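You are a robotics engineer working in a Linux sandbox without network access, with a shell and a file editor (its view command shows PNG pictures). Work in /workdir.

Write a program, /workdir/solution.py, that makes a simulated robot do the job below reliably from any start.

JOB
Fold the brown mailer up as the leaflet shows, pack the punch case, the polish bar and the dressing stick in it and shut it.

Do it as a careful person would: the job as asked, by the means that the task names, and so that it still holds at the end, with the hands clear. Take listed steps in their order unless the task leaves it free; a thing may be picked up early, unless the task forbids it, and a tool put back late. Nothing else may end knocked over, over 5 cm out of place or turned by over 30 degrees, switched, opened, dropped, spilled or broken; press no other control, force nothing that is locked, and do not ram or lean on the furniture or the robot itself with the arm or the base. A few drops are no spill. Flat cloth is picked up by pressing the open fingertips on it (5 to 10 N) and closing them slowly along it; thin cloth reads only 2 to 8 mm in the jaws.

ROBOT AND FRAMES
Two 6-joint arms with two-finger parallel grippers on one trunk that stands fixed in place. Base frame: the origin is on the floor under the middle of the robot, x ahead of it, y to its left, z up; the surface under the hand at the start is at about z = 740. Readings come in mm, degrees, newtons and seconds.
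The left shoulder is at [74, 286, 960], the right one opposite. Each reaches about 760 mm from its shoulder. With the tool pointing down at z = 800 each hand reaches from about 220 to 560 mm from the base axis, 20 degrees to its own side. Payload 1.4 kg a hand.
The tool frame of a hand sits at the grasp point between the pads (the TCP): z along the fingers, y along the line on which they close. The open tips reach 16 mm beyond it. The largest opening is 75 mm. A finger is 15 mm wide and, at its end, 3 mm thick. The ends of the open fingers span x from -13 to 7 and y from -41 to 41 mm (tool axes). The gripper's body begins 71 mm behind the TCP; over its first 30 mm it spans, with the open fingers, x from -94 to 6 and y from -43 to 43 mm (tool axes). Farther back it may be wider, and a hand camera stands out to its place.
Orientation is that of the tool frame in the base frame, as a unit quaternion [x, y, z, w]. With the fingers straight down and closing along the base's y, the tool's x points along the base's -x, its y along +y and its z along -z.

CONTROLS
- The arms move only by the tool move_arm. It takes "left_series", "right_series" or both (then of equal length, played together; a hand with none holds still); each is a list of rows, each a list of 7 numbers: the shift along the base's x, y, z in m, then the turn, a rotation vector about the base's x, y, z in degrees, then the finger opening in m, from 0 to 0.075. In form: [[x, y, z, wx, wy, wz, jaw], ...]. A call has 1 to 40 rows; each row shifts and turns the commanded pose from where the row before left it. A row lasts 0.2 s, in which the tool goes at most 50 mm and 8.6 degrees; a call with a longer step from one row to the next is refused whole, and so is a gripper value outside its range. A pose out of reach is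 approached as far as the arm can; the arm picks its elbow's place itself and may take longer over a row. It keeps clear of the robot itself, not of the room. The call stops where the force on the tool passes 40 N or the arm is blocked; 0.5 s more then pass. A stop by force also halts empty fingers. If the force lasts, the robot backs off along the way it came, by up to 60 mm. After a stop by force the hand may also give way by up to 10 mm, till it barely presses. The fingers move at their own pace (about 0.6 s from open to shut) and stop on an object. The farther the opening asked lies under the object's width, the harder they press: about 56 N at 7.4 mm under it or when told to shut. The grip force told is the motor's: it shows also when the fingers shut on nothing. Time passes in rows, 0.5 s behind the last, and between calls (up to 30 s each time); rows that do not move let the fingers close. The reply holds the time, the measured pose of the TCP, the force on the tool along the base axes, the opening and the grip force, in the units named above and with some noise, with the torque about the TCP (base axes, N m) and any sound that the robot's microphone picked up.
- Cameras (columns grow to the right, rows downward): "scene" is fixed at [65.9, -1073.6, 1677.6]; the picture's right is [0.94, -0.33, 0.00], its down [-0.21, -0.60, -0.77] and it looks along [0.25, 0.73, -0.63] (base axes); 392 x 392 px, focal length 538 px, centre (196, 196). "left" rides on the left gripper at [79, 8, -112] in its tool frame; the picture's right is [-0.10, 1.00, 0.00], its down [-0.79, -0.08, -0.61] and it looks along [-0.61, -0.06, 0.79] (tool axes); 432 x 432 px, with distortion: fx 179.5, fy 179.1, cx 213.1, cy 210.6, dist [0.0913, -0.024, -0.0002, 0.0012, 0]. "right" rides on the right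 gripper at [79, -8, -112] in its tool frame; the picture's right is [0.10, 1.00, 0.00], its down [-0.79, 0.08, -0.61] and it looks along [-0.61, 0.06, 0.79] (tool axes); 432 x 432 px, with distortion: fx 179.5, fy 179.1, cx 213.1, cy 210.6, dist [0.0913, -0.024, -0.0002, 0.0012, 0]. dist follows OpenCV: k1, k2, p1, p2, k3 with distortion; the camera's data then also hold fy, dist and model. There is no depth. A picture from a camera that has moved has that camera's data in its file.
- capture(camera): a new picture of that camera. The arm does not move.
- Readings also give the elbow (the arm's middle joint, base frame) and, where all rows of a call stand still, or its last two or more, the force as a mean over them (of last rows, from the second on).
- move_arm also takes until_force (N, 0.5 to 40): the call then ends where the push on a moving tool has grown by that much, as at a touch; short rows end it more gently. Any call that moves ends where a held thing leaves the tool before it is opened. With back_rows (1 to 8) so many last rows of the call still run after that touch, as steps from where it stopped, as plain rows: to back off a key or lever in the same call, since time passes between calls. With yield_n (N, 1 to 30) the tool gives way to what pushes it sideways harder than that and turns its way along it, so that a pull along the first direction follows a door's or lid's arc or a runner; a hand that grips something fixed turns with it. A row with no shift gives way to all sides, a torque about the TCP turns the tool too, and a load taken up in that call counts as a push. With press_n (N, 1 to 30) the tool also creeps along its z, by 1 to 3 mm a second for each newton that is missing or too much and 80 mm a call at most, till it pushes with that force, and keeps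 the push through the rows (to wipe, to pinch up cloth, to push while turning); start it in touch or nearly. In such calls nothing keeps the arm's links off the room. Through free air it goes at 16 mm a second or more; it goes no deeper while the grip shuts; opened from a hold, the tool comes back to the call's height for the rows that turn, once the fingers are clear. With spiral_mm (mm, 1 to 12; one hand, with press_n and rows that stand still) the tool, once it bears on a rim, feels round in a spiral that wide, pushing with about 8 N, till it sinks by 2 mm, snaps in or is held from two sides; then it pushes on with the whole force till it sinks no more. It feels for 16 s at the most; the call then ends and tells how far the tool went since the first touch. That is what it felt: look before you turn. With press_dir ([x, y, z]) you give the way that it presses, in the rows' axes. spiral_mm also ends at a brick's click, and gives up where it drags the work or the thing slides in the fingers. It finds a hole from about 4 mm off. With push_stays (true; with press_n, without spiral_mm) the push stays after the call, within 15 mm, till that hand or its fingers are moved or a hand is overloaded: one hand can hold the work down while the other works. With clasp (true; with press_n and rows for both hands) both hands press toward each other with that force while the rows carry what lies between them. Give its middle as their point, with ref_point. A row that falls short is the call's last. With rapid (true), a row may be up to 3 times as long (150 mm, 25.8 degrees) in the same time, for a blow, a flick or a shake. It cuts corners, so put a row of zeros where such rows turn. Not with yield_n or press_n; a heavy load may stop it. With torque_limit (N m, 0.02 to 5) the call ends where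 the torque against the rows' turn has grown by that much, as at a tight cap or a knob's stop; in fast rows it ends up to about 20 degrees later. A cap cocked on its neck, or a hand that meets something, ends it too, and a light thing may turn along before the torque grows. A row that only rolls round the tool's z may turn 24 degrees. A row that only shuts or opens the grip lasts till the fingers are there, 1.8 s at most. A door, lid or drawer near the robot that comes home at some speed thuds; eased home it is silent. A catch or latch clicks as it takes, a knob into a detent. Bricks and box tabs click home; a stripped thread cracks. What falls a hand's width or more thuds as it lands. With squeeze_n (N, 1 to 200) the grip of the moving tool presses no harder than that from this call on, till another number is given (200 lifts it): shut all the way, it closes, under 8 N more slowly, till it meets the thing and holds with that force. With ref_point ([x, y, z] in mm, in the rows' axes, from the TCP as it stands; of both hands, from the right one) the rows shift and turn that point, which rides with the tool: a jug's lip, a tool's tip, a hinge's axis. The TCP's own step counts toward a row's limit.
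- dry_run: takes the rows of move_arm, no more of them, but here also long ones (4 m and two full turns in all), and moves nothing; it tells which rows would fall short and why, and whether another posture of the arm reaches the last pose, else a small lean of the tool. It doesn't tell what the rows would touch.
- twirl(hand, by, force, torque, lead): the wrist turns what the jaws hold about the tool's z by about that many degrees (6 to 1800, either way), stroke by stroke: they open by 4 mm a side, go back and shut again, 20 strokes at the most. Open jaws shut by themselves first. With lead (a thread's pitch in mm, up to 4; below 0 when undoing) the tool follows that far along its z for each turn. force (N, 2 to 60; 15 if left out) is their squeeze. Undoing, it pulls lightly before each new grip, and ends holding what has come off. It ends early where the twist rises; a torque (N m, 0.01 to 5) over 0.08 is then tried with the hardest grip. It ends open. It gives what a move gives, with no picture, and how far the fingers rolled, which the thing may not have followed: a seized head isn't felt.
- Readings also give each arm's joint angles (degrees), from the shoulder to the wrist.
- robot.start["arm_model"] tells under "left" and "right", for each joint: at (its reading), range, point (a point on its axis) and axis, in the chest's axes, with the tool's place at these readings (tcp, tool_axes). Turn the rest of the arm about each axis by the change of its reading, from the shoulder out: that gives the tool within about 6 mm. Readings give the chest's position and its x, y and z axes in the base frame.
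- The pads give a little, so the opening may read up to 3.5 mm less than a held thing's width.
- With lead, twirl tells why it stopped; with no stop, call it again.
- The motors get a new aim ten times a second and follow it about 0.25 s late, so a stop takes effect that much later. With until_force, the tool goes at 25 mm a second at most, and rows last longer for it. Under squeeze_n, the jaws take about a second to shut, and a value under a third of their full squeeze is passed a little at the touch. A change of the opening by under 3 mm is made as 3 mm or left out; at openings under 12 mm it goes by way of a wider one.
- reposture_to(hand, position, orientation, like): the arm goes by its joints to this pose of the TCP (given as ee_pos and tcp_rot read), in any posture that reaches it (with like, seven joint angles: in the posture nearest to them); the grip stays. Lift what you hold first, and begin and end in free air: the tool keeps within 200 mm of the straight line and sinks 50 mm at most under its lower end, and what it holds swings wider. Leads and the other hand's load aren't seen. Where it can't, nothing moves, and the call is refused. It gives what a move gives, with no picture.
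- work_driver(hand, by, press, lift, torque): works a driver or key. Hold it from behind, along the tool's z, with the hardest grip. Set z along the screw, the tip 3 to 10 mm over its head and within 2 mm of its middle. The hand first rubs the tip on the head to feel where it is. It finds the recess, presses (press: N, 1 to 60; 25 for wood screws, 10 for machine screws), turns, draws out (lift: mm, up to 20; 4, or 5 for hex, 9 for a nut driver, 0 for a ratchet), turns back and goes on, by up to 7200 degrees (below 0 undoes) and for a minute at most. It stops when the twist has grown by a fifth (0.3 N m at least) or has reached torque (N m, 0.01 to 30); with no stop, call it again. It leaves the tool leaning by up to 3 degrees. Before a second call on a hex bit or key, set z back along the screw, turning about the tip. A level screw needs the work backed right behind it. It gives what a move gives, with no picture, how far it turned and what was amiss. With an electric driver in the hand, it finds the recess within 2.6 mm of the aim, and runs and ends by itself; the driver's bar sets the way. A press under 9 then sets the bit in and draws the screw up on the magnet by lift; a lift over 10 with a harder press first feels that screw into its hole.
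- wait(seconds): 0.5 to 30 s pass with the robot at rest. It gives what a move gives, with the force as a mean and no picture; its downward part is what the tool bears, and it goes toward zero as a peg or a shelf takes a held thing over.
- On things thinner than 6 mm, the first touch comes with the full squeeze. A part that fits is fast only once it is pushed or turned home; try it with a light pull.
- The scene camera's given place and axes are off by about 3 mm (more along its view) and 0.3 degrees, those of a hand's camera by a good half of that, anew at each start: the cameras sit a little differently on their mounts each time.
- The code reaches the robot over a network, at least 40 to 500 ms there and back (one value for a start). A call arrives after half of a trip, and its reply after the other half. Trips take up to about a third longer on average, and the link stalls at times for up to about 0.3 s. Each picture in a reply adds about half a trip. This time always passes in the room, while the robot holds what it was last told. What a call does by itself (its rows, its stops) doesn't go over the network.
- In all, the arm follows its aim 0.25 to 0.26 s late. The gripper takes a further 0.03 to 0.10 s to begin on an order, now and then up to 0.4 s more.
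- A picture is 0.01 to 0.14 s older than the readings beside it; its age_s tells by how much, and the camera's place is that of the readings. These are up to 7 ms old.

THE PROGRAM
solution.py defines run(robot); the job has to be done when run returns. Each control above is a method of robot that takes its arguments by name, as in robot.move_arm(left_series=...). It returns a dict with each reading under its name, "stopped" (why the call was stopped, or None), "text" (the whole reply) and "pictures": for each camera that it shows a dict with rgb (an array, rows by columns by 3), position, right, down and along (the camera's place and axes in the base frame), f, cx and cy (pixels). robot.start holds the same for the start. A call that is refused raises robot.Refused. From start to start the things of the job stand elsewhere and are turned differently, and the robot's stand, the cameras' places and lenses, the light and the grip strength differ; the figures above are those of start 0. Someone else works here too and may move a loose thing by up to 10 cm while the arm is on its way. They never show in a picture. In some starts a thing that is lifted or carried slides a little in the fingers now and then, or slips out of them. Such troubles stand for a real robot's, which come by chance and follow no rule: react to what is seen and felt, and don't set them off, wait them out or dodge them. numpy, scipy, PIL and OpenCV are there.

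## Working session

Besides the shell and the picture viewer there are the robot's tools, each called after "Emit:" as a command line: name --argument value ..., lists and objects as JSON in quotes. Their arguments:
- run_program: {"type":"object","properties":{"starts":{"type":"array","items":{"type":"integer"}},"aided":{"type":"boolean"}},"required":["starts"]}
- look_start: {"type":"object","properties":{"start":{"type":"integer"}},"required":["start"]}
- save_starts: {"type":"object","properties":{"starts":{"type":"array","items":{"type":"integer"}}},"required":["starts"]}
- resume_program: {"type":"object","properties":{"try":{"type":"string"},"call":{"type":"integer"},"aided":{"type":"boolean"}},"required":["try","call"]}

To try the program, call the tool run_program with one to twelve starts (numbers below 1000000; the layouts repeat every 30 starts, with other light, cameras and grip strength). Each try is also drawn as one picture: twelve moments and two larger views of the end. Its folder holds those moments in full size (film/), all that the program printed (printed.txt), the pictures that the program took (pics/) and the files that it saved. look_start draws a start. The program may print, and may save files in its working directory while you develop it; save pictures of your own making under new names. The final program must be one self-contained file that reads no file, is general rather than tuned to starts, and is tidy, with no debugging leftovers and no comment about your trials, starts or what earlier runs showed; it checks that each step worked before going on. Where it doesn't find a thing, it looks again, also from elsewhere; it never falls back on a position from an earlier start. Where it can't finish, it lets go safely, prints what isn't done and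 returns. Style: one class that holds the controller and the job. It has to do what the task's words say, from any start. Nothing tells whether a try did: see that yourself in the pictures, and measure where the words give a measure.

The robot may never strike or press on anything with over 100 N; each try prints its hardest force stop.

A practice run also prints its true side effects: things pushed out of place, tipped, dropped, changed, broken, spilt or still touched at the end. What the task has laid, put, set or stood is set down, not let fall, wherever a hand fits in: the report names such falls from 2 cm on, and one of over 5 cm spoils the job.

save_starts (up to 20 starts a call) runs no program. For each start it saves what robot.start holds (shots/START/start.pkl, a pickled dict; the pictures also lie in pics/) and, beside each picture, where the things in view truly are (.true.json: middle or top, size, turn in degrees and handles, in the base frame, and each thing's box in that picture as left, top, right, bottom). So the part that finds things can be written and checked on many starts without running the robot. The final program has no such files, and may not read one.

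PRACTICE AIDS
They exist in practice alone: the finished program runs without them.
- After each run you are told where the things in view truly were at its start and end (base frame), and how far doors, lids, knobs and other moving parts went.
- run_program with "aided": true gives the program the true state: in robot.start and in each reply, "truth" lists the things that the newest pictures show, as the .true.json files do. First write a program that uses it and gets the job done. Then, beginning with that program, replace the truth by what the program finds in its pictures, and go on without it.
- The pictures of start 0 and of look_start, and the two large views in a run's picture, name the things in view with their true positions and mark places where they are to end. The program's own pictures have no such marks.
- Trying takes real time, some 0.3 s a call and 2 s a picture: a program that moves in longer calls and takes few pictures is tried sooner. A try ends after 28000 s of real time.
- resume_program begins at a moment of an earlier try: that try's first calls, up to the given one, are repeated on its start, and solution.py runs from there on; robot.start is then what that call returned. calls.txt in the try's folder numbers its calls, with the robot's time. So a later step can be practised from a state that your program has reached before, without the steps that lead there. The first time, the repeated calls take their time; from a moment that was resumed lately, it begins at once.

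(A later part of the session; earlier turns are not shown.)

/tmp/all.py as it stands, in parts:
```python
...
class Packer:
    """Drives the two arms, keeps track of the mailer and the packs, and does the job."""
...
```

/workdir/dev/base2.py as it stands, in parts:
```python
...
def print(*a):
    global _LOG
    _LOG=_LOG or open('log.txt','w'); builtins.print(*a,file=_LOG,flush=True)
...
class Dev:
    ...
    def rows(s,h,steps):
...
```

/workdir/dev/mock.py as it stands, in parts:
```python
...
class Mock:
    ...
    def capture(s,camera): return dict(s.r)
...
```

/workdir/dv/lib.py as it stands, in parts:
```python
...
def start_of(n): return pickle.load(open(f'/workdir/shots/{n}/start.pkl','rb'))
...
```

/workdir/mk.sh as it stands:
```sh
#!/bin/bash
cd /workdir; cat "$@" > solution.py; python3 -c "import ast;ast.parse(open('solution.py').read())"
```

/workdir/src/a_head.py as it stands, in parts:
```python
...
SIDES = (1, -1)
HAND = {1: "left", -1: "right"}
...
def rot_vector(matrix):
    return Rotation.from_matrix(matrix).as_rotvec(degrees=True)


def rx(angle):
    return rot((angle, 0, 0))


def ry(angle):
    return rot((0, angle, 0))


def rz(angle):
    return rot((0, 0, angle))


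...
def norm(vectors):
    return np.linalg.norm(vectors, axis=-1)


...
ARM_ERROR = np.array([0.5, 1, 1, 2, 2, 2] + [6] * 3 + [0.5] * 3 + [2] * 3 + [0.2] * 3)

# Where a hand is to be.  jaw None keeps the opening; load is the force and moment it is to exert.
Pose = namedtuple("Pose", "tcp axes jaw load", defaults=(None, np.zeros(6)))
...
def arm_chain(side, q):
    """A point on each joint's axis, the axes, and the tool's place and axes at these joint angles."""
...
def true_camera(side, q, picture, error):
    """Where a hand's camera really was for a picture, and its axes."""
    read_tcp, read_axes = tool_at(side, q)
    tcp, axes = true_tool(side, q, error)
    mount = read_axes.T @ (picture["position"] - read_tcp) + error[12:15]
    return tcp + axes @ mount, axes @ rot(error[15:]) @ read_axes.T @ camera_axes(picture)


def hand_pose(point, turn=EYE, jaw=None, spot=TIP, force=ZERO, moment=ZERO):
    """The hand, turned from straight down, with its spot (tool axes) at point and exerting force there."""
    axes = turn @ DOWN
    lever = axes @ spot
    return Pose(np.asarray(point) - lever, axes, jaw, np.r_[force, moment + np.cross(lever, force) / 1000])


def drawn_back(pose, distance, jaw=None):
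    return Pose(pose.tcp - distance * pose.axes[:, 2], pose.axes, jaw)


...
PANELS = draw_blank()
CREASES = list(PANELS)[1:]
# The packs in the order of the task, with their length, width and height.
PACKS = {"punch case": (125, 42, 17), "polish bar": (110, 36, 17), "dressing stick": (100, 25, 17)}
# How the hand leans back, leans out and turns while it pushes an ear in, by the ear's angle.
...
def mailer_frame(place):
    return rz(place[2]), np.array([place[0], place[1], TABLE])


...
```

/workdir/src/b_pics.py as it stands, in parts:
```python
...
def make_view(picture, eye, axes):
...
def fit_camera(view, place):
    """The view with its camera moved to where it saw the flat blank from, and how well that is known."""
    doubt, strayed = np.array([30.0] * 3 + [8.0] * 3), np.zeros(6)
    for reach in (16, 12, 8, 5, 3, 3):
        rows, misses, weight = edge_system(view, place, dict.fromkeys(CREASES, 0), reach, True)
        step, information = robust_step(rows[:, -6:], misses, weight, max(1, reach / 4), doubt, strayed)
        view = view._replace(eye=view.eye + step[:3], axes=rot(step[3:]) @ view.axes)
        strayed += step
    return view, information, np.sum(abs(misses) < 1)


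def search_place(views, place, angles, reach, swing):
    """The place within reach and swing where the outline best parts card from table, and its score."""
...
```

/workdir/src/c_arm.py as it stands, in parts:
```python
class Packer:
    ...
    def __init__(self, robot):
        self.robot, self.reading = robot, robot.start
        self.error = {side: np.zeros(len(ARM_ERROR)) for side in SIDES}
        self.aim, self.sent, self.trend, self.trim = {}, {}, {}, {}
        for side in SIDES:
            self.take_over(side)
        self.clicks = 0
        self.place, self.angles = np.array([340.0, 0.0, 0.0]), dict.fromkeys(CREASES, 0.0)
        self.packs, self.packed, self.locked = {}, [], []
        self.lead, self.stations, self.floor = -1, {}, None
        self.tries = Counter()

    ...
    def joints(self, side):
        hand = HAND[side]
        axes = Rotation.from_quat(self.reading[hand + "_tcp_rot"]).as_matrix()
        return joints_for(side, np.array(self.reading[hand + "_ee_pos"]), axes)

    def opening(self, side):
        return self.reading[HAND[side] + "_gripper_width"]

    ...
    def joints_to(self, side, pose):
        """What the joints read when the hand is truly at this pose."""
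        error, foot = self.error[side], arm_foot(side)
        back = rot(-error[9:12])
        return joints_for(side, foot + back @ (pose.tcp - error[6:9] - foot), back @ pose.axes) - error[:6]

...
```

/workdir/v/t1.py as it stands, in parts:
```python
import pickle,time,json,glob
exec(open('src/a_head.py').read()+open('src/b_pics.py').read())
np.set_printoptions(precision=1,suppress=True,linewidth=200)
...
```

```bash
cd /workdir; grep -ho '"name": "[^"]*"' shots/*/pics/*.true.json | sort | uniq -c | sort -rn | cut -c1-60 | tr '\n' ' '
python3 - <<'E'
import re
s=open('src/a_head.py').read()
s=s.replace('''# Where a hand is to be.''','''# Poses from which the hands picture the flat blank: fingertip x, y, z, lean back, lean out, turn.
SURVEY = [(370, 190, 930, 8, 35, 0), (300, 80, 900, -10, 70, 30), (340, 240, 810, -10, 40, 70),
          (400, 200, 820, -10, -10, 30), (300, 160, 940, 10, -10, 10), (400, 100, 820, 40, 10, 30),
          (380, 100, 820, 40, 40, -90), (340, 160, 900, 20, 0, -120), (400, 300, 950, 0, 0, -90),
          (380, 120, 820, 10, 60, -110), (320, 160, 860, 30, 70, -30), (400, 280, 860, 40, 70, 30),
          (420, 160, 820, -10, 10, -50)]

# Where a hand is to be.''')
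s=s.replace('''def drawn_back(''','''def posture(side, x, y, z, back, out, yaw, jaw=0):
    """A pose told for the left hand and mirrored for the right."""
    return hand_pose((x, y * side, z), ry(-back) @ rx(-side * out) @ rz(side * yaw), jaw)


def drawn_back(''')
s=s.replace('''CREASES = list(PANELS)[1:]
''','''CREASES = list(PANELS)[1:]
FLAT = dict.fromkeys(CREASES, 0.0)
''')
open('src/a_head.py','w').write(s)
s=open('src/b_pics.py').read()
s=s.replace("dict.fromkeys(CREASES, 0), reach, True","FLAT, reach, True")
s=s.rstrip('\n')+'''


def fit_arms(sightings, errors, place):
    """The arms' errors and the blank's place that explain best from where the cameras saw the blank.

    A sighting holds the side, the joints, the view as fit_camera moved it, how well that is known, and the
    place that the blank was taken to have.  Also returns how far off each sighting stays, in standard errors.
    """
    size, whitening = len(ARM_ERROR), []
    for side, q, view, information, _ in sightings:
        points, axes = arm_chain(side, q)[:2]
        play = 0.12 * np.hstack([np.radians(np.cross(axes, view.eye - points)), axes])
        scatter = np.linalg.inv(information) + play.T @ play + np.diag([0.3] * 3 + [0.03] * 3) ** 2
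        whitening.append(np.linalg.inv(np.linalg.cholesky(scatter)))

    def unpack(values):
        return {1: values[:size], -1: values[size:2 * size]}, values[2 * size:]

    def misses(values):
        errors, place = unpack(values)
        for (side, q, view, _, taken), white in zip(sightings, whitening):
            eye, axes = true_camera(side, q, view.picture, errors[side])
            turn = rz(taken[2] - place[2])
            eye = turn @ (eye - mailer_frame(place)[1]) + mailer_frame(taken)[1]
            yield white @ np.r_[eye - view.eye, rot_vector(turn @ axes @ view.axes.T)]

    values = np.r_[errors[1], errors[-1], place]
    for width in (100, 20, 6, 6):
        trust = [1 / np.hypot(1, (norm(miss) / width) ** 2) for miss in misses(values)]
        values = least_squares(lambda v: np.r_[np.ravel([t * miss for t, miss in zip(trust, misses(v))]),
                                               v[:2 * size] / np.tile(ARM_ERROR, 2)], values, max_nfev=3).x
    return *unpack(values), norm(np.array(list(misses(values))))


'''
open('src/b_pics.py','w').write(s)
s=open('src/c_arm.py').read()
s=s.replace("dict.fromkeys(CREASES, 0.0)","dict(FLAT)")
open('src/c_arm.py','w').write(s)
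E
cat > src/d_eye.py <<'E'
    # -------------------------------------------------------------------------------------- seeing

    def shoot(self, side):
        return side, self.joints(side), self.robot.capture(camera=HAND[side])["pictures"][HAND[side]]

    def view(self, side, q, picture):
        return make_view(picture, *true_camera(side, q, picture, self.error[side]))

    def lookout(self, side):
        """Where a hand waits, with the mailer in its camera's view."""
        return posture(side, *SURVEY[0])

    def withdraw(self):
        self.travel(1, self.lookout(1), other=[self.lookout(-1)], hold=1)

    def survey(self):
        shots = []
        for spec in SURVEY:
            self.travel(1, posture(1, *spec, 75), other=[posture(-1, *spec, 75)], hold=2)
            shots += [self.shoot(side) for side in SIDES]
        self.withdraw()
        return shots

    def calibrate(self, shots):
        """Finds the flat blank and the arms' errors.  Tells whether the pictures agree on them."""
        self.place = max((search_place([self.view(*shot)], (340, 0, 0), FLAT, 200, 50) for shot in shots[:2]),
                         key=lambda found: found[1])[0]
        for reach in (60, 0, 0):
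            sightings = []
            for side, q, picture in shots:
                view = self.view(side, q, picture)
                taken = search_place([view], self.place, FLAT, reach, 12)[0] if reach else self.place
                view, information, agreeing = fit_camera(view, taken)
                if agreeing > 40:
                    sightings.append((side, q, view, information, taken))
            if len(sightings) < len(shots) / 2:
                return False
            self.error, self.place, misses = fit_arms(sightings, self.error, self.place)
        return np.sum(misses < 6) > 0.7 * len(shots)

E
cat > dv/dev.py <<'E'


import pickle, builtins, time, traceback, sys
np.set_printoptions(precision=1, suppress=True, linewidth=200)
_LOG = []
def log(*a):
    _LOG or _LOG.append(open('log.txt', 'w')); builtins.print(*a, file=_LOG[0], flush=True)
def short(n): return n if isinstance(n, str) else 'lr'[n[1] < 0] + ''.join(w[:2] for w in n[0].split())
def crease_of(name):
    side = 1 if 'left' in name else -1 if 'right' in name else 0
    for key in ('front ear', 'back ear', 'wing', 'outer', 'top', 'inner', 'tuck', 'lid', 'front', 'back'):
        if key in name: return (key, side) if side else key
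def read_truth(things):
    T = {t['name']: t for t in things}; m = T.get('brown mailer')
    place = m and np.array([*m['centre'][:2], (m['yaw'] + 270) % 360 - 180])
    angles = {crease_of(n): t['now'] for n, t in T.items() if 'now' in t and 'mailer' in n}
    packs = {n: np.array([*t['centre'], t['yaw'], t['tilt']]) for n, t in T.items() if n in PACKS}
    return place, angles, packs, m and m['tilt']
class Spy:
    def __init__(s, robot): s.r = robot; s.start = robot.start; s.Refused = robot.Refused; s.n = 0; s.place = None; s.angles = dict(FLAT); s.packs = {}; s.told = dict(FLAT); s.toldplace = np.zeros(3); s.t = 0; s.take(s.start)
    def take(s, r):
        s.t = r.get('time', s.t)
        if 'truth' not in r: return
        place, angles, packs, tilt = read_truth(r['truth']); s.angles.update(angles); s.packs.update(packs); s.tilt = tilt
        if place is not None: s.place = place
        ch = [f'{short(k)}={v:.0f}' for k, v in s.angles.items() if abs(v - s.told[k]) > 2.5]
        s.told.update({k: v for k, v in s.angles.items() if abs(v - s.told[k]) > 2.5})
        if s.place is not None and abs((s.place - s.toldplace) * [1, 1, 2]).max() > 3: s.toldplace = s.place; ch.append(f'm={s.place.astype(int)}')
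        if tilt and tilt > 3: ch.append(f'tilt={tilt}')
        if ch: log(f'   > {s.n}', *ch)
    def __getattr__(s, name):
        def call(**k):
            r = getattr(s.r, name)(**k); s.n += 1; s.take(r)
            extra = [l[:110] for l in r['text'].split('\n') if l and not l.startswith(('stops so far', 'left_', 'right_', 'chest', 'time', 'left joints', 'right joints'))]
            if name != 'capture' and extra: log(f'   !! {s.n}', extra)
            return r
        return call
class Dev(Packer):
    def __init__(s, robot):
        s.record = []; s.lag = []; super().__init__(Spy(robot))
    def shoot(s, side):
        shot = super().shoot(side); r = s.robot
        s.record.append(dict(n=r.n, side=side, q=shot[1], meta={k: v for k, v in shot[2].items() if k != 'rgb'}, png=cv2.imencode('.png', shot[2]['rgb'])[1], truth=(r.place, dict(r.angles), dict(r.packs)), belief=(s.place.copy(), dict(s.angles)), error=s.error, jaw=s.opening(side), where=[f.name for f in traceback.extract_stack()[-7:-1]]))
        return shot
    def travel(s, side, *a, **k):
        super().travel(side, *a, **k)
        if k.get('hold'): s.lag += [(h, s.joints_to(h, s.aim[h]), s.joints(h), s.trend[h].copy()) for h in (SIDES if k.get('other') else [side])]
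    def save(s): pickle.dump(dict(record=s.record, lag=s.lag, error=s.error), open('rec.pkl', 'wb'))
E
cat > dv/r1.py <<'E'
def run(robot):
    d = Dev(robot)
    try:
        shots = d.survey(); t = time.time(); ok = d.calibrate(shots); log(ok, d.place, d.robot.place, time.time() - t)
        for s in SIDES: log(d.error[s])
    finally: d.save()
E
./mk.sh src/*.py dv/dev.py dv/r1.py
```

```text
     90 "name": "punch case"      90 "name": "polish bar"      90 "name": "dressing stick"      90 "name": "brown mailer"      90 "name": "brown mailer left wall top"      90 "name": "brown mailer inside"      87 "name": "brown mailer right outer wall"      87 "name": "brown mailer left outer wall"      84 "name": "brown mailer right wall top"      81 "name": "brown mailer left inner wall"      81 "name": "brown mailer left front ear"      81 "name": "brown mailer left back ear"      78 "name": "brown mailer right inner wall"      78 "name": "brown mailer right front ear"      75 "name": "brown mailer front wall"      60 "name": "brown mailer right back ear"      60 "name": "brown mailer back wall"      15 "name": "brown mailer right lid wing"      15 "name": "brown mailer left lid wing"       6 "name": "scrap tray"       6 "name": "new grindstone"       6 "name": "brown mailer lid" 
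```

Emit:
run_program --starts '[20,23,27,7]' --aided true

```text
start 20: the program ran to its end; ended at 51 s after 40 calls; force stops 0; side effects: none; picture: runs/072_start20/film.png
truly, at the start (base frame, mm): brown mailer middle [243.0, -102.0, 741.0], turned -86.0 degrees; punch case middle [418.0, 185.0, 748.0], turned -93.0 degrees; brown mailer inside top [247.0, -102.0, 743.0], turned -86.0 degrees; polish bar middle [504.0, -272.0, 748.0], turned -170.0 degrees; dressing stick middle [561.0, -359.0, 748.0], turned -176.0 degrees; brown mailer left outer wall middle [235.0, 33.0, 741.0], turned to -0.0 degrees (shut 90.0, open 0.0); brown mailer left back ear middle [330.0, 25.0, 741.0], turned to 0.0 degrees (shut 90.0, open 0.0); brown mailer left wall top middle [232.0, 72.0, 741.0], turned to 0.0 degrees (shut 90.0, open 0.0); brown mailer left inner wall middle [230.0, 111.0, 741.0], turned to 0.0 degrees (shut 90.0, open 0.0); brown mailer back wall middle [339.0, -96.0, 741.0], turned to -0.0 degrees (shut 90.0, open 0.0); brown mailer left front ear middle [142.0, 13.0, 741.0], turned to -0.0 degrees (shut 90.0, open 0.0); brown mailer left lid wing middle [425.0, 24.0, 741.0], turned to 0.0 degrees (shut 90.0, open 0.0); brown mailer front wall middle [148.0, -108.0, 741.0], turned to -0.0 degrees (shut 90.0, open 0.0); brown mailer right wall top middle [254.0, -277.0, 741.0], turned to 0.0 degrees (shut 90.0, open 0.0); brown mailer right inner wall middle [257.0, -316.0, 741.0], turned to 0.0 degrees (shut 90.0, open 0.0); brown mailer lid middle [432.0, -90.0, 741.0], turned to -0.0 degrees (shut 90.0, open 0.0)
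truly, at the end (base frame, mm): brown mailer middle [243.0, -102.0, 741.0], turned -86.0 degrees; punch case middle [348.0, 204.0, 748.0], turned -90.0 degrees; brown mailer inside top [247.0, -102.0, 743.0], turned -86.0 degrees; polish bar middle [504.0, -272.0, 748.0], turned -170.0 degrees; dressing stick middle [561.0, -359.0, 748.0], turned -176.0 degrees; brown mailer right back ear middle [345.0, -218.0, 741.0], turned to 0.0 degrees (shut 90.0, open 0.0); brown mailer right lid wing middle [439.0, -205.0, 741.0], turned to 0.0 degrees (shut 90.0, open 0.0); brown mailer back wall middle [339.0, -96.0, 741.0], turned to -0.0 degrees (shut 90.0, open 0.0); brown mailer right outer wall middle [252.0, -237.0, 741.0], turned to -0.0 degrees (shut 90.0, open 0.0); brown mailer lid middle [432.0, -90.0, 741.0], turned to -0.0 degrees (shut 90.0, open 0.0); brown mailer right wall top middle [254.0, -277.0, 741.0], turned to 0.0 degrees (shut 90.0, open 0.0); brown mailer right inner wall middle [257.0, -316.0, 741.0], turned to 0.0 degrees (shut 90.0, open 0.0); brown mailer left inner wall middle [230.0, 111.0, 741.0], turned to 0.0 degrees (shut 90.0, open 0.0); brown mailer left back ear middle [330.0, 25.0, 741.0], turned to 0.0 degrees (shut 90.0, open 0.0); brown mailer left wall top middle [232.0, 72.0, 741.0], turned to 0.0 degrees (shut 90.0, open 0.0); brown mailer left lid wing middle [425.0, 24.0, 741.0], turned to 0.0 degrees (shut 90.0, open 0.0)
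truly, parts that move: brown mailer left outer wall turns from 90 (shut) to 0 (open) degrees: -0 at the start, -0 to -0 on the way, -0 at the end; brown mailer left back ear turns from 90 (shut) to 0 (open) degrees: 0 at the start, 0 to 0 on the way, 0 at the end; brown mailer left wall top turns from 90 (shut) to 0 (open) degrees: 0 at the start, 0 to 0 on the way, 0 at the end; brown mailer left inner wall turns from 90 (shut) to 0 (open) degrees: 0 at the start, 0 to 0 on the way, 0 at the end; brown mailer back wall turns from 90 (shut) to 0 (open) degrees: -0 at the start, -0 to -0 on the way, -0 at the end; brown mailer left front ear turns from 90 (shut) to 0 (open) degrees: -0 at the start, -0 to -0 on the way, -0 at the end; brown mailer left lid wing turns from 90 (shut) to 0 (open) degrees: 0 at the start, 0 to 0 on the way, 0 at the end; brown mailer front wall turns from 90 (shut) to 0 (open) degrees: -0 at the start, -0 to -0 on the way, -0 at the end

start 23: the program ran to its end; ended at 51 s after 40 calls; force stops 0; side effects: none; picture: runs/072_start23/film.png
truly, at the start (base frame, mm): brown mailer middle [328.0, 20.0, 741.0], turned -76.0 degrees; punch case middle [575.0, 348.0, 748.0], turned -52.0 degrees; brown mailer inside top [332.0, 21.0, 743.0], turned -76.0 degrees; polish bar middle [562.0, -131.0, 748.0], turned 6.0 degrees; dressing stick middle [358.0, -294.0, 748.0], turned -150.0 degrees; brown mailer right outer wall middle [360.0, -111.0, 741.0], turned to -0.0 degrees (shut 90.0, open 0.0); brown mailer right front ear middle [265.0, -120.0, 741.0], turned to -0.0 degrees (shut 90.0, open 0.0); brown mailer right wall top middle [369.0, -150.0, 741.0], turned to 0.0 degrees (shut 90.0, open 0.0);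 brown mailer right inner wall middle [378.0, -188.0, 741.0], turned to 0.0 degrees (shut 90.0, open 0.0); brown mailer left outer wall middle [296.0, 152.0, 741.0], turned to -0.0 degrees (shut 90.0, open 0.0); brown mailer left wall top middle [287.0, 190.0, 741.0], turned to 0.0 degrees (shut 90.0, open 0.0); brown mailer left inner wall middle [278.0, 228.0, 741.0], turned to 0.0 degrees (shut 90.0, open 0.0); brown mailer right back ear middle [448.0, -76.0, 741.0], turned to 0.0 degrees (shut 90.0, open 0.0); brown mailer front wall middle [235.0, -2.0, 741.0], turned to -0.0 degrees (shut 90.0, open 0.0); brown mailer left front ear middle [208.0, 116.0, 741.0], turned to -0.0 degrees (shut 90.0, open 0.0); brown mailer left back ear middle [391.0, 160.0, 741.0], turned to 0.0 degrees (shut 90.0, open 0.0)
truly, at the end (base frame, mm): brown mailer middle [328.0, 20.0, 741.0], turned -76.0 degrees; punch case middle [575.0, 348.0, 748.0], turned -52.0 degrees; brown mailer inside top [332.0, 21.0, 743.0], turned -76.0 degrees; polish bar middle [562.0, -131.0, 748.0], turned 6.0 degrees; dressing stick middle [358.0, -294.0, 748.0], turned -150.0 degrees; brown mailer right inner wall middle [378.0, -188.0, 741.0], turned to 0.0 degrees (shut 90.0, open 0.0); brown mailer right wall top middle [369.0, -150.0, 741.0], turned to 0.0 degrees (shut 90.0, open 0.0); brown mailer left back ear middle [391.0, 160.0, 741.0], turned to 0.0 degrees (shut 90.0, open 0.0); brown mailer right outer wall middle [360.0, -111.0, 741.0], turned to -0.0 degrees (shut 90.0, open 0.0); brown mailer left wall top middle [287.0, 190.0, 741.0], turned to 0.0 degrees (shut 90.0, open 0.0); brown mailer left outer wall middle [296.0, 152.0, 741.0], turned to -0.0 degrees (shut 90.0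, open 0.0); brown mailer left inner wall middle [278.0, 228.0, 741.0], turned to 0.0 degrees (shut 90.0, open 0.0); brown mailer right front ear middle [265.0, -120.0, 741.0], turned to -0.0 degrees (shut 90.0, open 0.0); brown mailer left lid wing middle [485.0, 176.0, 741.0], turned to 0.0 degrees (shut 90.0, open 0.0); brown mailer right back ear middle [448.0, -76.0, 741.0], turned to 0.0 degrees (shut 90.0, open 0.0); brown mailer back wall middle [421.0, 43.0, 741.0], turned to -0.0 degrees (shut 90.0, open 0.0)
truly, parts that move: brown mailer right outer wall turns from 90 (shut) to 0 (open) degrees: -0 at the start, -0 to -0 on the way, -0 at the end; brown mailer right front ear turns from 90 (shut) to 0 (open) degrees: -0 at the start, -0 to -0 on the way, -0 at the end; brown mailer right wall top turns from 90 (shut) to 0 (open) degrees: 0 at the start, 0 to 0 on the way, 0 at the end; brown mailer right inner wall turns from 90 (shut) to 0 (open) degrees: 0 at the start, 0 to 0 on the way, 0 at the end; brown mailer left outer wall turns from 90 (shut) to 0 (open) degrees: -0 at the start, -0 to -0 on the way, -0 at the end; brown mailer left wall top turns from 90 (shut) to 0 (open) degrees: 0 at the start, 0 to 0 on the way, 0 at the end; brown mailer left inner wall turns from 90 (shut) to 0 (open) degrees: 0 at the start, 0 to 0 on the way, 0 at the end; brown mailer right back ear turns from 90 (shut) to 0 (open) degrees: 0 at the start, 0 to 0 on the way, 0 at the end

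start 27: the program ran to its end; ended at 63 s after 40 calls; force stops 0; side effects: none; picture: runs/072_start27/film.png
truly, at the start (base frame, mm): brown mailer middle [372.0, 45.0, 741.0], turned -89.0 degrees; punch case middle [620.0, 321.0, 748.0], turned 93.0 degrees; brown mailer inside top [376.0, 45.0, 743.0], turned -89.0 degrees; polish bar middle [560.0, -230.0, 748.0], turned 149.0 degrees; dressing stick middle [361.0, -315.0, 748.0], turned -6.0 degrees; brown mailer right inner wall middle [376.0, -169.0, 741.0], turned to 0.0 degrees (shut 90.0, open 0.0); brown mailer right wall top middle [375.0, -130.0, 741.0], turned to 0.0 degrees (shut 90.0, open 0.0); brown mailer right outer wall middle [375.0, -90.0, 741.0], turned to -0.0 degrees (shut 90.0, open 0.0); brown mailer left front ear middle [276.0, 165.0, 741.0], turned to -0.0 degrees (shut 90.0, open 0.0); brown mailer left outer wall middle [370.0, 180.0, 741.0], turned to -0.0 degrees (shut 90.0, open 0.0); brown mailer right back ear middle [469.0, -75.0, 741.0], turned to 0.0 degrees (shut 90.0, open 0.0); brown mailer front wall middle [277.0, 43.0, 741.0], turned to -0.0 degrees (shut 90.0, open 0.0); brown mailer right front ear middle [280.0, -78.0, 741.0], turned to -0.0 degrees (shut 90.0, open 0.0); brown mailer left wall top middle [370.0, 220.0, 741.0], turned to 0.0 degrees (shut 90.0, open 0.0); brown mailer left inner wall middle [369.0, 259.0, 741.0], turned to 0.0 degrees (shut 90.0, open 0.0); brown mailer left back ear middle [465.0, 168.0, 741.0], turned to 0.0 degrees (shut 90.0, open 0.0)
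truly, at the end (base frame, mm): brown mailer middle [372.0, 45.0, 741.0], turned -89.0 degrees; punch case middle [620.0, 321.0, 748.0], turned 93.0 degrees; brown mailer inside top [376.0, 45.0, 743.0], turned -89.0 degrees; polish bar middle [560.0, -230.0, 748.0], turned 149.0 degrees; dressing stick middle [361.0, -315.0, 748.0], turned -6.0 degrees; brown mailer left wall top middle [370.0, 220.0, 741.0], turned to 0.0 degrees (shut 90.0, open 0.0); brown mailer left outer wall middle [370.0, 180.0, 741.0], turned to -0.0 degrees (shut 90.0, open 0.0); brown mailer right inner wall middle [376.0, -169.0, 741.0], turned to 0.0 degrees (shut 90.0, open 0.0); brown mailer left inner wall middle [369.0, 259.0, 741.0], turned to 0.0 degrees (shut 90.0, open 0.0); brown mailer right wall top middle [375.0, -130.0, 741.0], turned to 0.0 degrees (shut 90.0, open 0.0); brown mailer left front ear middle [276.0, 165.0, 741.0], turned to -0.0 degrees (shut 90.0, open 0.0); brown mailer left back ear middle [465.0, 168.0, 741.0], turned to 0.0 degrees (shut 90.0, open 0.0); brown mailer right outer wall middle [375.0, -90.0, 741.0], turned to -0.0 degrees (shut 90.0, open 0.0); brown mailer right front ear middle [280.0, -78.0, 741.0], turned to -0.0 degrees (shut 90.0, open 0.0); brown mailer right back ear middle [469.0, -75.0, 741.0], turned to 0.0 degrees (shut 90.0, open 0.0); brown mailer front wall middle [277.0, 43.0, 741.0], turned to -0.0 degrees (shut 90.0, open 0.0)
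truly, parts that move: brown mailer right inner wall turns from 90 (shut) to 0 (open) degrees: 0 at the start, 0 to 0 on the way, 0 at the end; brown mailer right wall top turns from 90 (shut) to 0 (open) degrees: 0 at the start, 0 to 0 on the way, 0 at the end; brown mailer right outer wall turns from 90 (shut) to 0 (open) degrees: -0 at the start, -0 to -0 on the way, -0 at the end; brown mailer left front ear turns from 90 (shut) to 0 (open) degrees: -0 at the start, -0 to -0 on the way, -0 at the end; brown mailer left outer wall turns from 90 (shut) to 0 (open) degrees: -0 at the start, -0 to -0 on the way, -0 at the end; brown mailer right back ear turns from 90 (shut) to 0 (open) degrees: 0 at the start, 0 to 0 on the way, 0 at the end; brown mailer front wall turns from 90 (shut) to 0 (open) degrees: -0 at the start, -0 to -0 on the way, -0 at the end; brown mailer right front ear turns from 90 (shut) to 0 (open) degrees: -0 at the start, -0 to -0 on the way, -0 at the end

start 7: the program ran to its end; ended at 63 s after 40 calls; force stops 0; side effects: none; picture: runs/072_start7/film.png
truly, at the start (base frame, mm): brown mailer middle [411.0, -13.0, 741.0], turned -62.0 degrees; punch case middle [592.0, 372.0, 748.0], turned -73.0 degrees; brown mailer inside top [414.0, -12.0, 743.0], turned -62.0 degrees; polish bar middle [364.0, -326.0, 748.0], turned 78.0 degrees; dressing stick middle [617.0, -187.0, 748.0], turned -50.0 degrees; brown mailer left outer wall middle [348.0, 106.0, 741.0], turned to -0.0 degrees (shut 90.0, open 0.0); brown mailer left wall top middle [329.0, 141.0, 741.0], turned to 0.0 degrees (shut 90.0, open 0.0); brown mailer left inner wall middle [311.0, 176.0, 741.0], turned to 0.0 degrees (shut 90.0, open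 0.0); brown mailer left front ear middle [271.0, 50.0, 741.0], turned to -0.0 degrees (shut 90.0, open 0.0); brown mailer left back ear middle [437.0, 138.0, 741.0], turned to 0.0 degrees (shut 90.0, open 0.0); brown mailer right front ear middle [384.0, -165.0, 741.0], turned to -0.0 degrees (shut 90.0, open 0.0); brown mailer front wall middle [327.0, -58.0, 741.0], turned to -0.0 degrees (shut 90.0, open 0.0); brown mailer back wall middle [495.0, 31.0, 741.0], turned to -0.0 degrees (shut 90.0, open 0.0); brown mailer left lid wing middle [525.0, 176.0, 741.0], turned to 0.0 degrees (shut 90.0, open 0.0); brown mailer right wall top middle [493.0, -168.0, 741.0], turned to 0.0 degrees (shut 90.0, open 0.0); brown mailer right outer wall middle [474.0, -133.0, 741.0], turned to -0.0 degrees (shut 90.0, open 0.0)
truly, at the end (base frame, mm): brown mailer middle [411.0, -13.0, 741.0], turned -62.0 degrees; punch case middle [592.0, 372.0, 748.0], turned -73.0 degrees; brown mailer inside top [414.0, -12.0, 743.0], turned -62.0 degrees; polish bar middle [364.0, -326.0, 748.0], turned 78.0 degrees; dressing stick middle [617.0, -187.0, 748.0], turned -50.0 degrees; brown mailer left inner wall middle [311.0, 176.0, 741.0], turned to 0.0 degrees (shut 90.0, open 0.0); brown mailer left wall top middle [329.0, 141.0, 741.0], turned to 0.0 degrees (shut 90.0, open 0.0); brown mailer right front ear middle [384.0, -165.0, 741.0], turned to -0.0 degrees (shut 90.0, open 0.0); brown mailer left back ear middle [437.0, 138.0, 741.0], turned to 0.0 degrees (shut 90.0, open 0.0); brown mailer left outer wall middle [348.0, 106.0, 741.0], turned to -0.0 degrees (shut 90.0, open 0.0); brown mailer right outer wall middle [474.0, -133.0, 741.0], turned to -0.0 degrees (shut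 90.0, open 0.0); brown mailer right wall top middle [493.0, -168.0, 741.0], turned to 0.0 degrees (shut 90.0, open 0.0); brown mailer right inner wall middle [511.0, -203.0, 741.0], turned to 0.0 degrees (shut 90.0, open 0.0); brown mailer left lid wing middle [525.0, 176.0, 741.0], turned to 0.0 degrees (shut 90.0, open 0.0); brown mailer front wall middle [327.0, -58.0, 741.0], turned to -0.0 degrees (shut 90.0, open 0.0); brown mailer left front ear middle [271.0, 50.0, 741.0], turned to -0.0 degrees (shut 90.0, open 0.0)
truly, parts that move: brown mailer left outer wall turns from 90 (shut) to 0 (open) degrees: -0 at the start, -0 to -0 on the way, -0 at the end; brown mailer left wall top turns from 90 (shut) to 0 (open) degrees: 0 at the start, 0 to 0 on the way, 0 at the end; brown mailer left inner wall turns from 90 (shut) to 0 (open) degrees: 0 at the start, 0 to 0 on the way, 0 at the end; brown mailer left front ear turns from 90 (shut) to 0 (open) degrees: -0 at the start, -0 to -0 on the way, -0 at the end; brown mailer left back ear turns from 90 (shut) to 0 (open) degrees: 0 at the start, 0 to 0 on the way, 0 at the end; brown mailer right front ear turns from 90 (shut) to 0 (open) degrees: -0 at the start, -0 to -0 on the way, -0 at the end; brown mailer front wall turns from 90 (shut) to 0 (open) degrees: -0 at the start, -0 to -0 on the way, -0 at the end; brown mailer back wall turns from 90 (shut) to 0 (open) degrees: -0 at the start, -0 to -0 on the way, -0 at the end
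```

```bash
cd /workdir; for d in runs/072*; do echo $d; cat $d/log.txt | cut -c1-200; done; cat >> dv/lib.py <<'E'
def load(run):
    R=pickle.load(open(glob.glob(f'/workdir/runs/{run}*/rec.pkl')[0],'rb'))
    for r in R['record']: r['picture']=dict(r['meta'],rgb=cv2.imdecode(r['png'],1)); r['shot']=(r['side'],r['q'],r['picture'])
    return R
class Stub:
    def __init__(s,n=27): s.start=start_of(n)
E
cat > v/t3.py <<'E'
exec(open('/workdir/dv/lib.py').read())
np.set_printoptions(precision=2)
for n in (20,23,27,7):
    R=load(f'072_start{n}'); p=Packer(Stub()); 
    f=fit_arms
    def fit_arms(*a):
        r=f(*a); print(np.round(r[2],1).tolist(),r[1]); return r
    p.calibrate([r['shot'] for r in R['record']]); fit_arms=f
    for s in SIDES:
        L=[(b-a,t) for h,a,b,t in R['lag'] if h==s]; E=np.array([e for e,t in L]); T=np.array([t for e,t in L])
        print(s,'mean',E.mean(0),'sd',E.std(0),'trend',np.array([np.polyfit(T[:,j],E[:,j],1)[0] for j in range(6)]))
E
python3 v/t3.py
```

```text
runs/072_start20
   > 0 m=[ 243 -102    4]
True [ 241.5 -101.2    3.7] [ 243. -102.    4.] 43.61493897438049
[-0.4 -0.   0.1  2.3 -1.9 -2.   4.5  2.2 -7.6 -0.1 -0.7  0.4 -2.6 -0.5  1.3 -0.   0.   0. ]
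[-0.1  0.5  0.2 -0.9 -1.   0.3 -4.5 -2.2 -1.5  0.3 -0.5 -0.1 -0.1  0.5 -1.1  0.  -0.  -0. ]
runs/072_start23
   > 0 m=[328  20  14]
True [325.9  13.   12.8] [328.  20.  14.] 48.606422901153564
[-0.   0.5 -0.1 -0.7 -2.8  2.7 -2.7  2.7 -2.3 -0.1 -0.6  0.  -1.2  0.9  3.  -0.1 -0.  -0.1]
[-0.2  0.5  0.1  2.1  1.4 -1.   2.7 -2.7 -3.   0.1 -0.5 -0.2 -0.4  2.3 -2.1 -0.1  0.  -0.1]
runs/072_start27
   > 0 m=[372  45   1]
True [373.5  42.3   0.5] [372.  45.   1.] 48.28696417808533
[ 0.2  0.1 -0.1 -1.3 -0.2 -1.5 -2.8  0.5 -0.4 -0.1 -0.1 -0.2 -1.4  0.8 -1.   0.1 -0.  -0. ]
[-0.   0.2  0.4  0.7  1.5  0.4  2.8 -0.5 -3.6  0.3 -0.4 -0.   1.4 -0.8 -2.   0.1 -0.1  0. ]
runs/072_start7
   > 0 m=[411 -13  28]
True [408.5  -3.5  29.1] [411. -13.  28.] 49.65731382369995
[-0.2 -0.4 -0.1  5.3  3.2 -0.6 10.4 -0.6 -9.6  0.2 -0.3  0.2 -1.4 -0.7  1.4 -0.  -0.   0. ]
[  0.6   1.    0.1  -3.7  -0.3   0.4 -10.4   0.6   0.5   0.1  -1.    0.6  -2.6   0.3   0.7  -0.1  -0.3   0. ]
[1.4, 2.1, 3.1, 1.6, 1.6, 2.7, 2.6, 1.5, 2.0, 2.9, 3.6, 2.3, 2.0, 1.3, 2.5, 1.7, 2.4, 2.4, 3.4, 1.0, 3.5, 3.2, 2.6, 1.7, 3.0] [ 241.53 -101.19    3.73]
[1.4, 2.1, 3.1, 1.6, 1.6, 2.7, 2.6, 1.5, 2.0, 2.9, 3.6, 2.3, 2.0, 1.3, 2.4, 1.7, 2.4, 2.4, 3.5, 1.0, 3.5, 3.0, 2.7, 1.7, 3.0] [ 241.52 -101.14    3.73]
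[1.4, 2.1, 3.1, 1.6, 1.6, 2.7, 2.7, 1.5, 2.0, 2.9, 3.6, 2.3, 2.0, 1.3, 2.4, 1.7, 2.4, 2.4, 3.5, 1.0, 3.5, 3.1, 2.7, 1.7, 3.0] [ 241.52 -101.16    3.73]
1 mean [ 0.14  0.05 -0.04  0.1   0.13  0.07] sd [0.11 0.24 0.21 0.37 0.15 0.3 ] trend [ 0.01  0.1   0.01 -0.04 -0.04  0.09]
-1 mean [-0.04  0.06 -0.09  0.14  0.04 -0.13] sd [0.11 0.23 0.26 0.29 0.15 0.17] trend [ 0.05  0.1   0.12 -0.01  0.02  0.06]
[1.1, 1.6, 2.5, 1.7, 3.8, 5.4, 2.6, 5.2, 2.2, 1.8, 4.3, 3.1, 1.8, 48.5, 1.6, 2.1, 2.3, 1.9, 5.2, 115.5, 3.4, 96.8, 3.0, 3.5, 3.0, 2.8] [325.45  12.75  12.75]
[1.1, 1.7, 2.5, 1.6, 4.0, 5.9, 2.4, 5.3, 2.0, 1.2, 4.3, 3.0, 2.0, 2.6, 1.8, 2.7, 2.4, 2.5, 4.5, 4.2, 3.4, 3.1, 3.2, 3.5, 3.1, 2.8] [325.87  12.95  12.81]
[1.1, 1.7, 2.4, 1.6, 4.0, 5.8, 2.4, 5.3, 2.0, 1.2, 4.3, 3.0, 2.0, 2.6, 1.8, 2.7, 2.4, 2.5, 4.5, 4.2, 3.3, 3.2, 3.2, 3.5, 3.1, 2.8] [325.88  12.95  12.8 ]
1 mean [ 0.03  0.02  0.03 -0.    0.07 -0.13] sd [0.1  0.27 0.33 0.46 0.12 0.21] trend [ 0.01  0.11  0.12  0.17 -0.    0.05]
-1 mean [-0.07 -0.01  0.04  0.22 -0.01 -0.18] sd [0.14 0.27 0.36 0.67 0.16 0.5 ] trend [ 0.03  0.15  0.1   0.17 -0.   -0.11]
[1.7, 1.8, 2.3, 1.9, 3.2, 4.2, 2.3, 5.7, 2.1, 1.0, 4.5, 4.9, 2.1, 1.8, 2.6, 3.0, 3.1, 1.9, 2.5, 4.6, 1.7, 3.5, 4.6, 3.2, 2.3, 3.7] [373.54  42.3    0.52]
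[1.7, 1.8, 2.3, 1.9, 3.2, 4.1, 2.3, 5.7, 2.1, 1.0, 4.6, 4.8, 2.1, 1.7, 2.6, 3.0, 3.1, 1.9, 2.5, 4.6, 1.6, 3.3, 4.5, 3.1, 2.3, 3.7] [373.54  42.28   0.51]
[1.7, 1.8, 2.3, 2.0, 3.2, 4.1, 2.3, 5.7, 2.1, 1.0, 4.6, 4.8, 2.1, 1.7, 2.6, 3.0, 3.1, 1.8, 2.5, 4.6, 1.6, 3.4, 4.5, 3.1, 2.3, 3.7] [373.54  42.28   0.51]
1 mean [-0.06  0.05 -0.01  0.03  0.03 -0.2 ] sd [0.23 0.34 0.35 0.55 0.22 0.45] trend [-0.05  0.21  0.15  0.13  0.03  0.06]
-1 mean [ 0.02 -0.02 -0.04  0.16  0.01 -0.12] sd [0.19 0.27 0.34 0.43 0.18 0.36] trend [0.02 0.03 0.06 0.05 0.01 0.03]
[1.2, 1.8, 3.3, 2.1, 3.9, 4.4, 1.7, 3.1, 1.6, 2.0, 4.6, 25.2, 1.6, 1.4, 2.1, 1.7, 3.2, 1.8, 3.3, 84.9, 4.2, 7.7, 3.6, 3.6, 3.2, 1.4] [408.22  -3.85  29.04]
[1.1, 1.4, 3.6, 2.3, 3.8, 4.6, 1.7, 3.2, 1.6, 1.8, 4.6, 2.5, 1.6, 2.7, 2.1, 2.0, 3.2, 1.8, 3.2, 1.3, 4.1, 2.6, 3.6, 4.0, 3.2, 1.6] [408.47  -3.47  29.09]
[1.1, 1.4, 3.4, 2.3, 3.8, 4.6, 1.7, 3.2, 1.6, 1.8, 4.6, 2.5, 1.5, 2.8, 2.1, 2.0, 3.1, 1.8, 3.2, 1.3, 4.1, 2.5, 3.6, 4.0, 3.2, 1.6] [408.46  -3.48  29.09]
1 mean [-0.06 -0.1   0.07  0.16  0.04 -0.2 ] sd [0.13 0.22 0.21 0.34 0.22 0.27] trend [ 0.06  0.09 -0.   -0.05  0.06  0.19]
-1 mean [-0.07  0.03 -0.04 -0.02  0.03 -0.14] sd [0.14 0.25 0.27 0.38 0.19 0.29] trend [0.06 0.12 0.13 0.23 0.   0.18]
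```

```bash
cd /workdir; grep -n "tau" dev/cal1.py dev/cal0.py | cut -c1-260; cat > v/t4.py <<'E'
exec(open('/workdir/dv/lib.py').read())
np.set_printoptions(precision=2)
D={}
for n in (20,23,27,7):
    R=load(f'072_start{n}'); p=Packer(Stub()); p.error=R['error']; f=fit_arms
    def fit_arms(*a):
        r=f(*a); D[n]=(a[0],r,R['lag']); return r
    p.calibrate([r['shot'] for r in R['record']]); fit_arms=f
out={}
for n,(S,(err,place,m),lag) in D.items():
    out[n]=[]
    for side,q,view,info,taken in S:
        def miss(e,pl):
            eye,axes=true_camera(side,q,view.picture,e); turn=rz(taken[2]-pl[2]); eye=turn@(eye-mailer_frame(pl)[1])+mailer_frame(taken)[1]
            return np.r_[eye-view.eye,rot_vector(turn@axes@view.axes.T)]
        e=err[side]; r=miss(e,place); J=np.stack([(miss(e+.01*d,place)-r)/.01 for d in np.eye(18)],1); P=np.stack([(miss(e,place+.01*d)-r)/.01 for d in np.eye(3)],1)
        L=min((l for l in lag if l[0]==side),key=lambda l:abs(l[2]-q).max())
        out[n].append(dict(side=side,q=q,r0=r-J@e,J=J,P=P,C=np.linalg.inv(info),trend=L[3],lag=L[2]-L[1]))
pickle.dump(out,open('v/t4.pkl','wb'))
E
time python3 v/t4.py
```

```text
dev/cal1.py:21:        D.append(dict(h=h,q=q,pts=pts,ax=ax,R=R,tcp=tcp,tau=grav(pts,ax,tcp,R),dq=np.sign(q-prev[h]),pic=pic,Q=Q,N=N[ok],I=I[ok],uv=uv,m=m,c=np.array([*c,740]),e=tcp-rep[h+'_ee_pos'],F=np.array(rep[h+'_force']),Mo=np.array(rep[h+'_moment'])))
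dev/cal1.py:29:    print(np.abs([d['e'] for d in Ds[27]]).max(0)); print(np.array([d['tau'] for d in Ds[27]])[::6])
real	1m29.275s
user	1m28.855s
sys	0m1.380s
```

```bash
cd /workdir; grep -n -A4 "def grav" dev/cal1.py | cut -c1-260; cat > v/t5.py <<'E'
exec(open('/workdir/dv/lib.py').read())
np.set_printoptions(precision=2)
out=pickle.load(open('v/t4.pkl','rb'))
def grav(side,q):
    pts,ax,tcp,R=arm_chain(side,q)
    M=[((pts[1]+pts[2])/2,1.3,1),((pts[2]+pts[3])/2,1.0,2),(pts[3]*.3+pts[4]*.7,.45,3),(pts[4],.4,4),(tcp+R@[-40,0,-90],.7,5)]
    return np.array([sum(np.cross((c-pts[j])/1000,[0,0,-9.81*m])@ax[j] for c,m,k in M if k>=j) for j in range(6)])
for S in out.values():
    for d in S: d['tau']=grav(d['side'],d['q'])
print(np.array([d['tau'] for d in out[27]][::2]).T)
def build(terms,noise=0.1,extra=(.3,.03),show=False):
    cols={}; rows=[]
    def col(n,sd): return cols.setdefault(n,(len(cols),sd))[0]
    for k,S in out.items():
        for d in S:
            E={}; h=d['side']
            for i in range(18): E[col(('e',k,h,i),ARM_ERROR[i])]=d['J'][:,i]
            for i in range(3): E[col(('p',k,i),100)]=d['P'][:,i]
            for t,(fn,sd,shared) in terms.items():
                for j in range(6): E[col((t,j) if shared else (t,k,h,j),sd)]=d['J'][:,j]*fn(d,j)
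            C=d['C']+noise**2*d['J'][:,:6]@d['J'][:,:6].T+np.diag(np.repeat(extra,3))**2; W=np.linalg.inv(np.linalg.cholesky(C)); rows.append((E,d['r0'],W,C))
    H=np.diag([1/sd**2 for _,sd in cols.values()]); b=np.zeros(len(cols))
    for E,r,W,_ in rows:
        ix=list(E); A=W@np.stack(list(E.values()),1); H[np.ix_(ix,ix)]+=A.T@A; b[ix]-=A.T@(W@r)
    x=np.linalg.solve(H,b); sd=np.sqrt(np.diag(np.linalg.inv(H)))
    res=np.array([r+np.stack(list(E.values()),1)@x[list(E)] for E,r,W,_ in rows])
    chi=sum(((W@r)**2).sum() for r,(_,_,W,_) in zip(res,rows)); pr=sum((x[i]/s)**2 for i,s in cols.values())
    ev=chi+pr+np.linalg.slogdet(H)[1]+sum(2*np.log(s) for _,s in cols.values())+sum(np.linalg.slogdet(C)[1] for *_,C in rows)
    print(list(terms),noise,extra,'chi',round(chi),'of',6*len(rows),'evid',round(ev),'med res',np.median(abs(res),0))
    if show:
        G={}
        for n,(i,_) in cols.items():
            if n[0] not in 'ep': G.setdefault(n[:-1],[]).append((x[i],sd[i]))
        for n,v in G.items(): print('  ',n,np.array(v)[:,0],'+-',np.array(v)[:,1])
T={'sag':(lambda d,j:d['tau'][j],.5,1),'lash':(lambda d,j:np.tanh(d['tau'][j]/.1),.3,1),'dir':(lambda d,j:d['trend'][j],.3,1),'sagi':(lambda d,j:d['tau'][j],.15,0),'lashi':(lambda d,j:np.tanh(d['tau'][j]/.1),.15,0),'diri':(lambda d,j:d['trend'][j],.1,0),'gain':(lambda d,j:(d['q'][j]-[0,40,110,40,70,0][j])/57.3,.3,0)}
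for names in ([],['sag'],['lash'],['dir'],['sagi'],['lashi'],['diri'],['gain'],['sag','lash','dir']):
    for noise in (.05,.12): build({n:T[n] for n in names},noise,show=len(names)>2)
E
python3 v/t5.py
```

```text
11:def grav(pts,ax,tcp,R):
12-    com=[(1,1.5,(pts[1]+pts[2])/2),(2,1.0,(pts[2]+pts[3])/2),(3,0.47,(pts[3]+pts[4])/2),(4,0.4,pts[4]+20*R[:,2]),(5,0.7,pts[4]+70*R[:,2]),(5,0.08,tcp+R@[79,0,-120])]
13-    return np.array([sum(ax[j]@np.cross(c-pts[j],[0,0,-9.81*m]) for k,m,c in com if k>=j) for j in range(6)])/1000
14-def load(k):
15-    f,c,yaw=SETS[k]; st,log=pickle.load(open(f,'rb')); X=pickle.load(open('v/cal.pkl','rb'))[k]; D=[]
[[ 0.    0.    0.    0.    0.    0.    0.    0.    0.    0.    0.    0.    0.  ]
 [ 6.88  6.39  8.03 10.11  5.87  6.15  5.02  4.85  7.26  6.25  5.14  9.63 10.56]
 [ 5.13  3.32  2.95  4.42  5.12  4.44  3.47  5.16  5.07  3.56  3.48  3.26  4.68]
 [ 0.2   0.22 -0.55 -0.35  0.08  0.98  1.2   0.4  -0.    0.51  0.3  -0.75 -0.18]
 [ 0.29  0.49  0.3  -0.04 -0.11 -0.05  0.09 -0.14 -0.03  0.4   0.48  0.39  0.1 ]
 [-0.02 -0.02 -0.    0.01  0.   -0.01  0.02  0.01  0.    0.01 -0.01 -0.03 -0.01]]
[] 0.05 (0.3, 0.03) chi 1693 of 618 evid 1015 med res [0.77 1.18 1.14 0.16 0.16 0.15]
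[] 0.12 (0.3, 0.03) chi 877 of 618 evid 586 med res [0.87 1.07 1.07 0.16 0.16 0.14]
['sag'] 0.05 (0.3, 0.03) chi 1050 of 618 evid 438 med res [0.78 0.88 1.03 0.13 0.12 0.12]
['sag'] 0.12 (0.3, 0.03) chi 616 of 618 evid 376 med res [0.73 0.88 0.97 0.13 0.12 0.13]
['lash'] 0.05 (0.3, 0.03) chi 1200 of 618 evid 559 med res [0.78 0.99 1.06 0.15 0.11 0.12]
['lash'] 0.12 (0.3, 0.03) chi 666 of 618 evid 408 med res [0.78 0.92 0.98 0.15 0.1  0.13]
['dir'] 0.05 (0.3, 0.03) chi 1249 of 618 evid 613 med res [0.69 1.04 1.15 0.14 0.13 0.09]
['dir'] 0.12 (0.3, 0.03) chi 731 of 618 evid 478 med res [0.74 1.   1.03 0.13 0.15 0.1 ]
['sagi'] 0.05 (0.3, 0.03) chi 1186 of 618 evid 709 med res [0.78 1.04 1.09 0.15 0.12 0.12]
['sagi'] 0.12 (0.3, 0.03) chi 706 of 618 evid 521 med res [0.75 0.98 0.98 0.16 0.12 0.14]
['lashi'] 0.05 (0.3, 0.03) chi 1265 of 618 evid 692 med res [0.76 1.01 1.01 0.15 0.1  0.13]
['lashi'] 0.12 (0.3, 0.03) chi 700 of 618 evid 476 med res [0.8  0.97 0.98 0.17 0.12 0.13]
['diri'] 0.05 (0.3, 0.03) chi 1222 of 618 evid 698 med res [0.77 1.07 1.12 0.14 0.13 0.1 ]
['diri'] 0.12 (0.3, 0.03) chi 720 of 618 evid 534 med res [0.77 1.   1.03 0.14 0.15 0.09]
['gain'] 0.05 (0.3, 0.03) chi 1182 of 618 evid 686 med res [0.66 0.9  0.96 0.13 0.14 0.1 ]
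['gain'] 0.12 (0.3, 0.03) chi 655 of 618 evid 501 med res [0.62 0.83 0.98 0.12 0.15 0.1 ]
['sag', 'lash', 'dir'] 0.05 (0.3, 0.03) chi 810 of 618 evid 234 med res [0.71 0.89 0.91 0.13 0.11 0.09]
   ('sag',) [0.   0.04 0.03 0.27 0.63 0.09] +- [0.5  0.01 0.01 0.05 0.11 0.49]
   ('lash',) [0.   0.08 0.04 0.14 0.06 0.32] +- [0.3  0.23 0.23 0.03 0.03 0.12]
   ('dir',) [-0.11 -0.03 -0.04 -0.05 -0.01 -0.04] +- [0.01 0.01 0.02 0.01 0.01 0.01]
['sag', 'lash', 'dir'] 0.12 (0.3, 0.03) chi 540 of 618 evid 339 med res [0.75 0.78 0.92 0.14 0.11 0.09]
   ('sag',) [0.   0.04 0.04 0.29 0.63 0.07] +- [0.5  0.01 0.02 0.08 0.17 0.5 ]
   ('lash',) [0.   0.09 0.02 0.14 0.06 0.26] +- [0.3  0.24 0.23 0.04 0.05 0.17]
   ('dir',) [-0.11 -0.04 -0.06 -0.05 -0.01 -0.04] +- [0.02 0.02 0.03 0.02 0.02 0.02]
```

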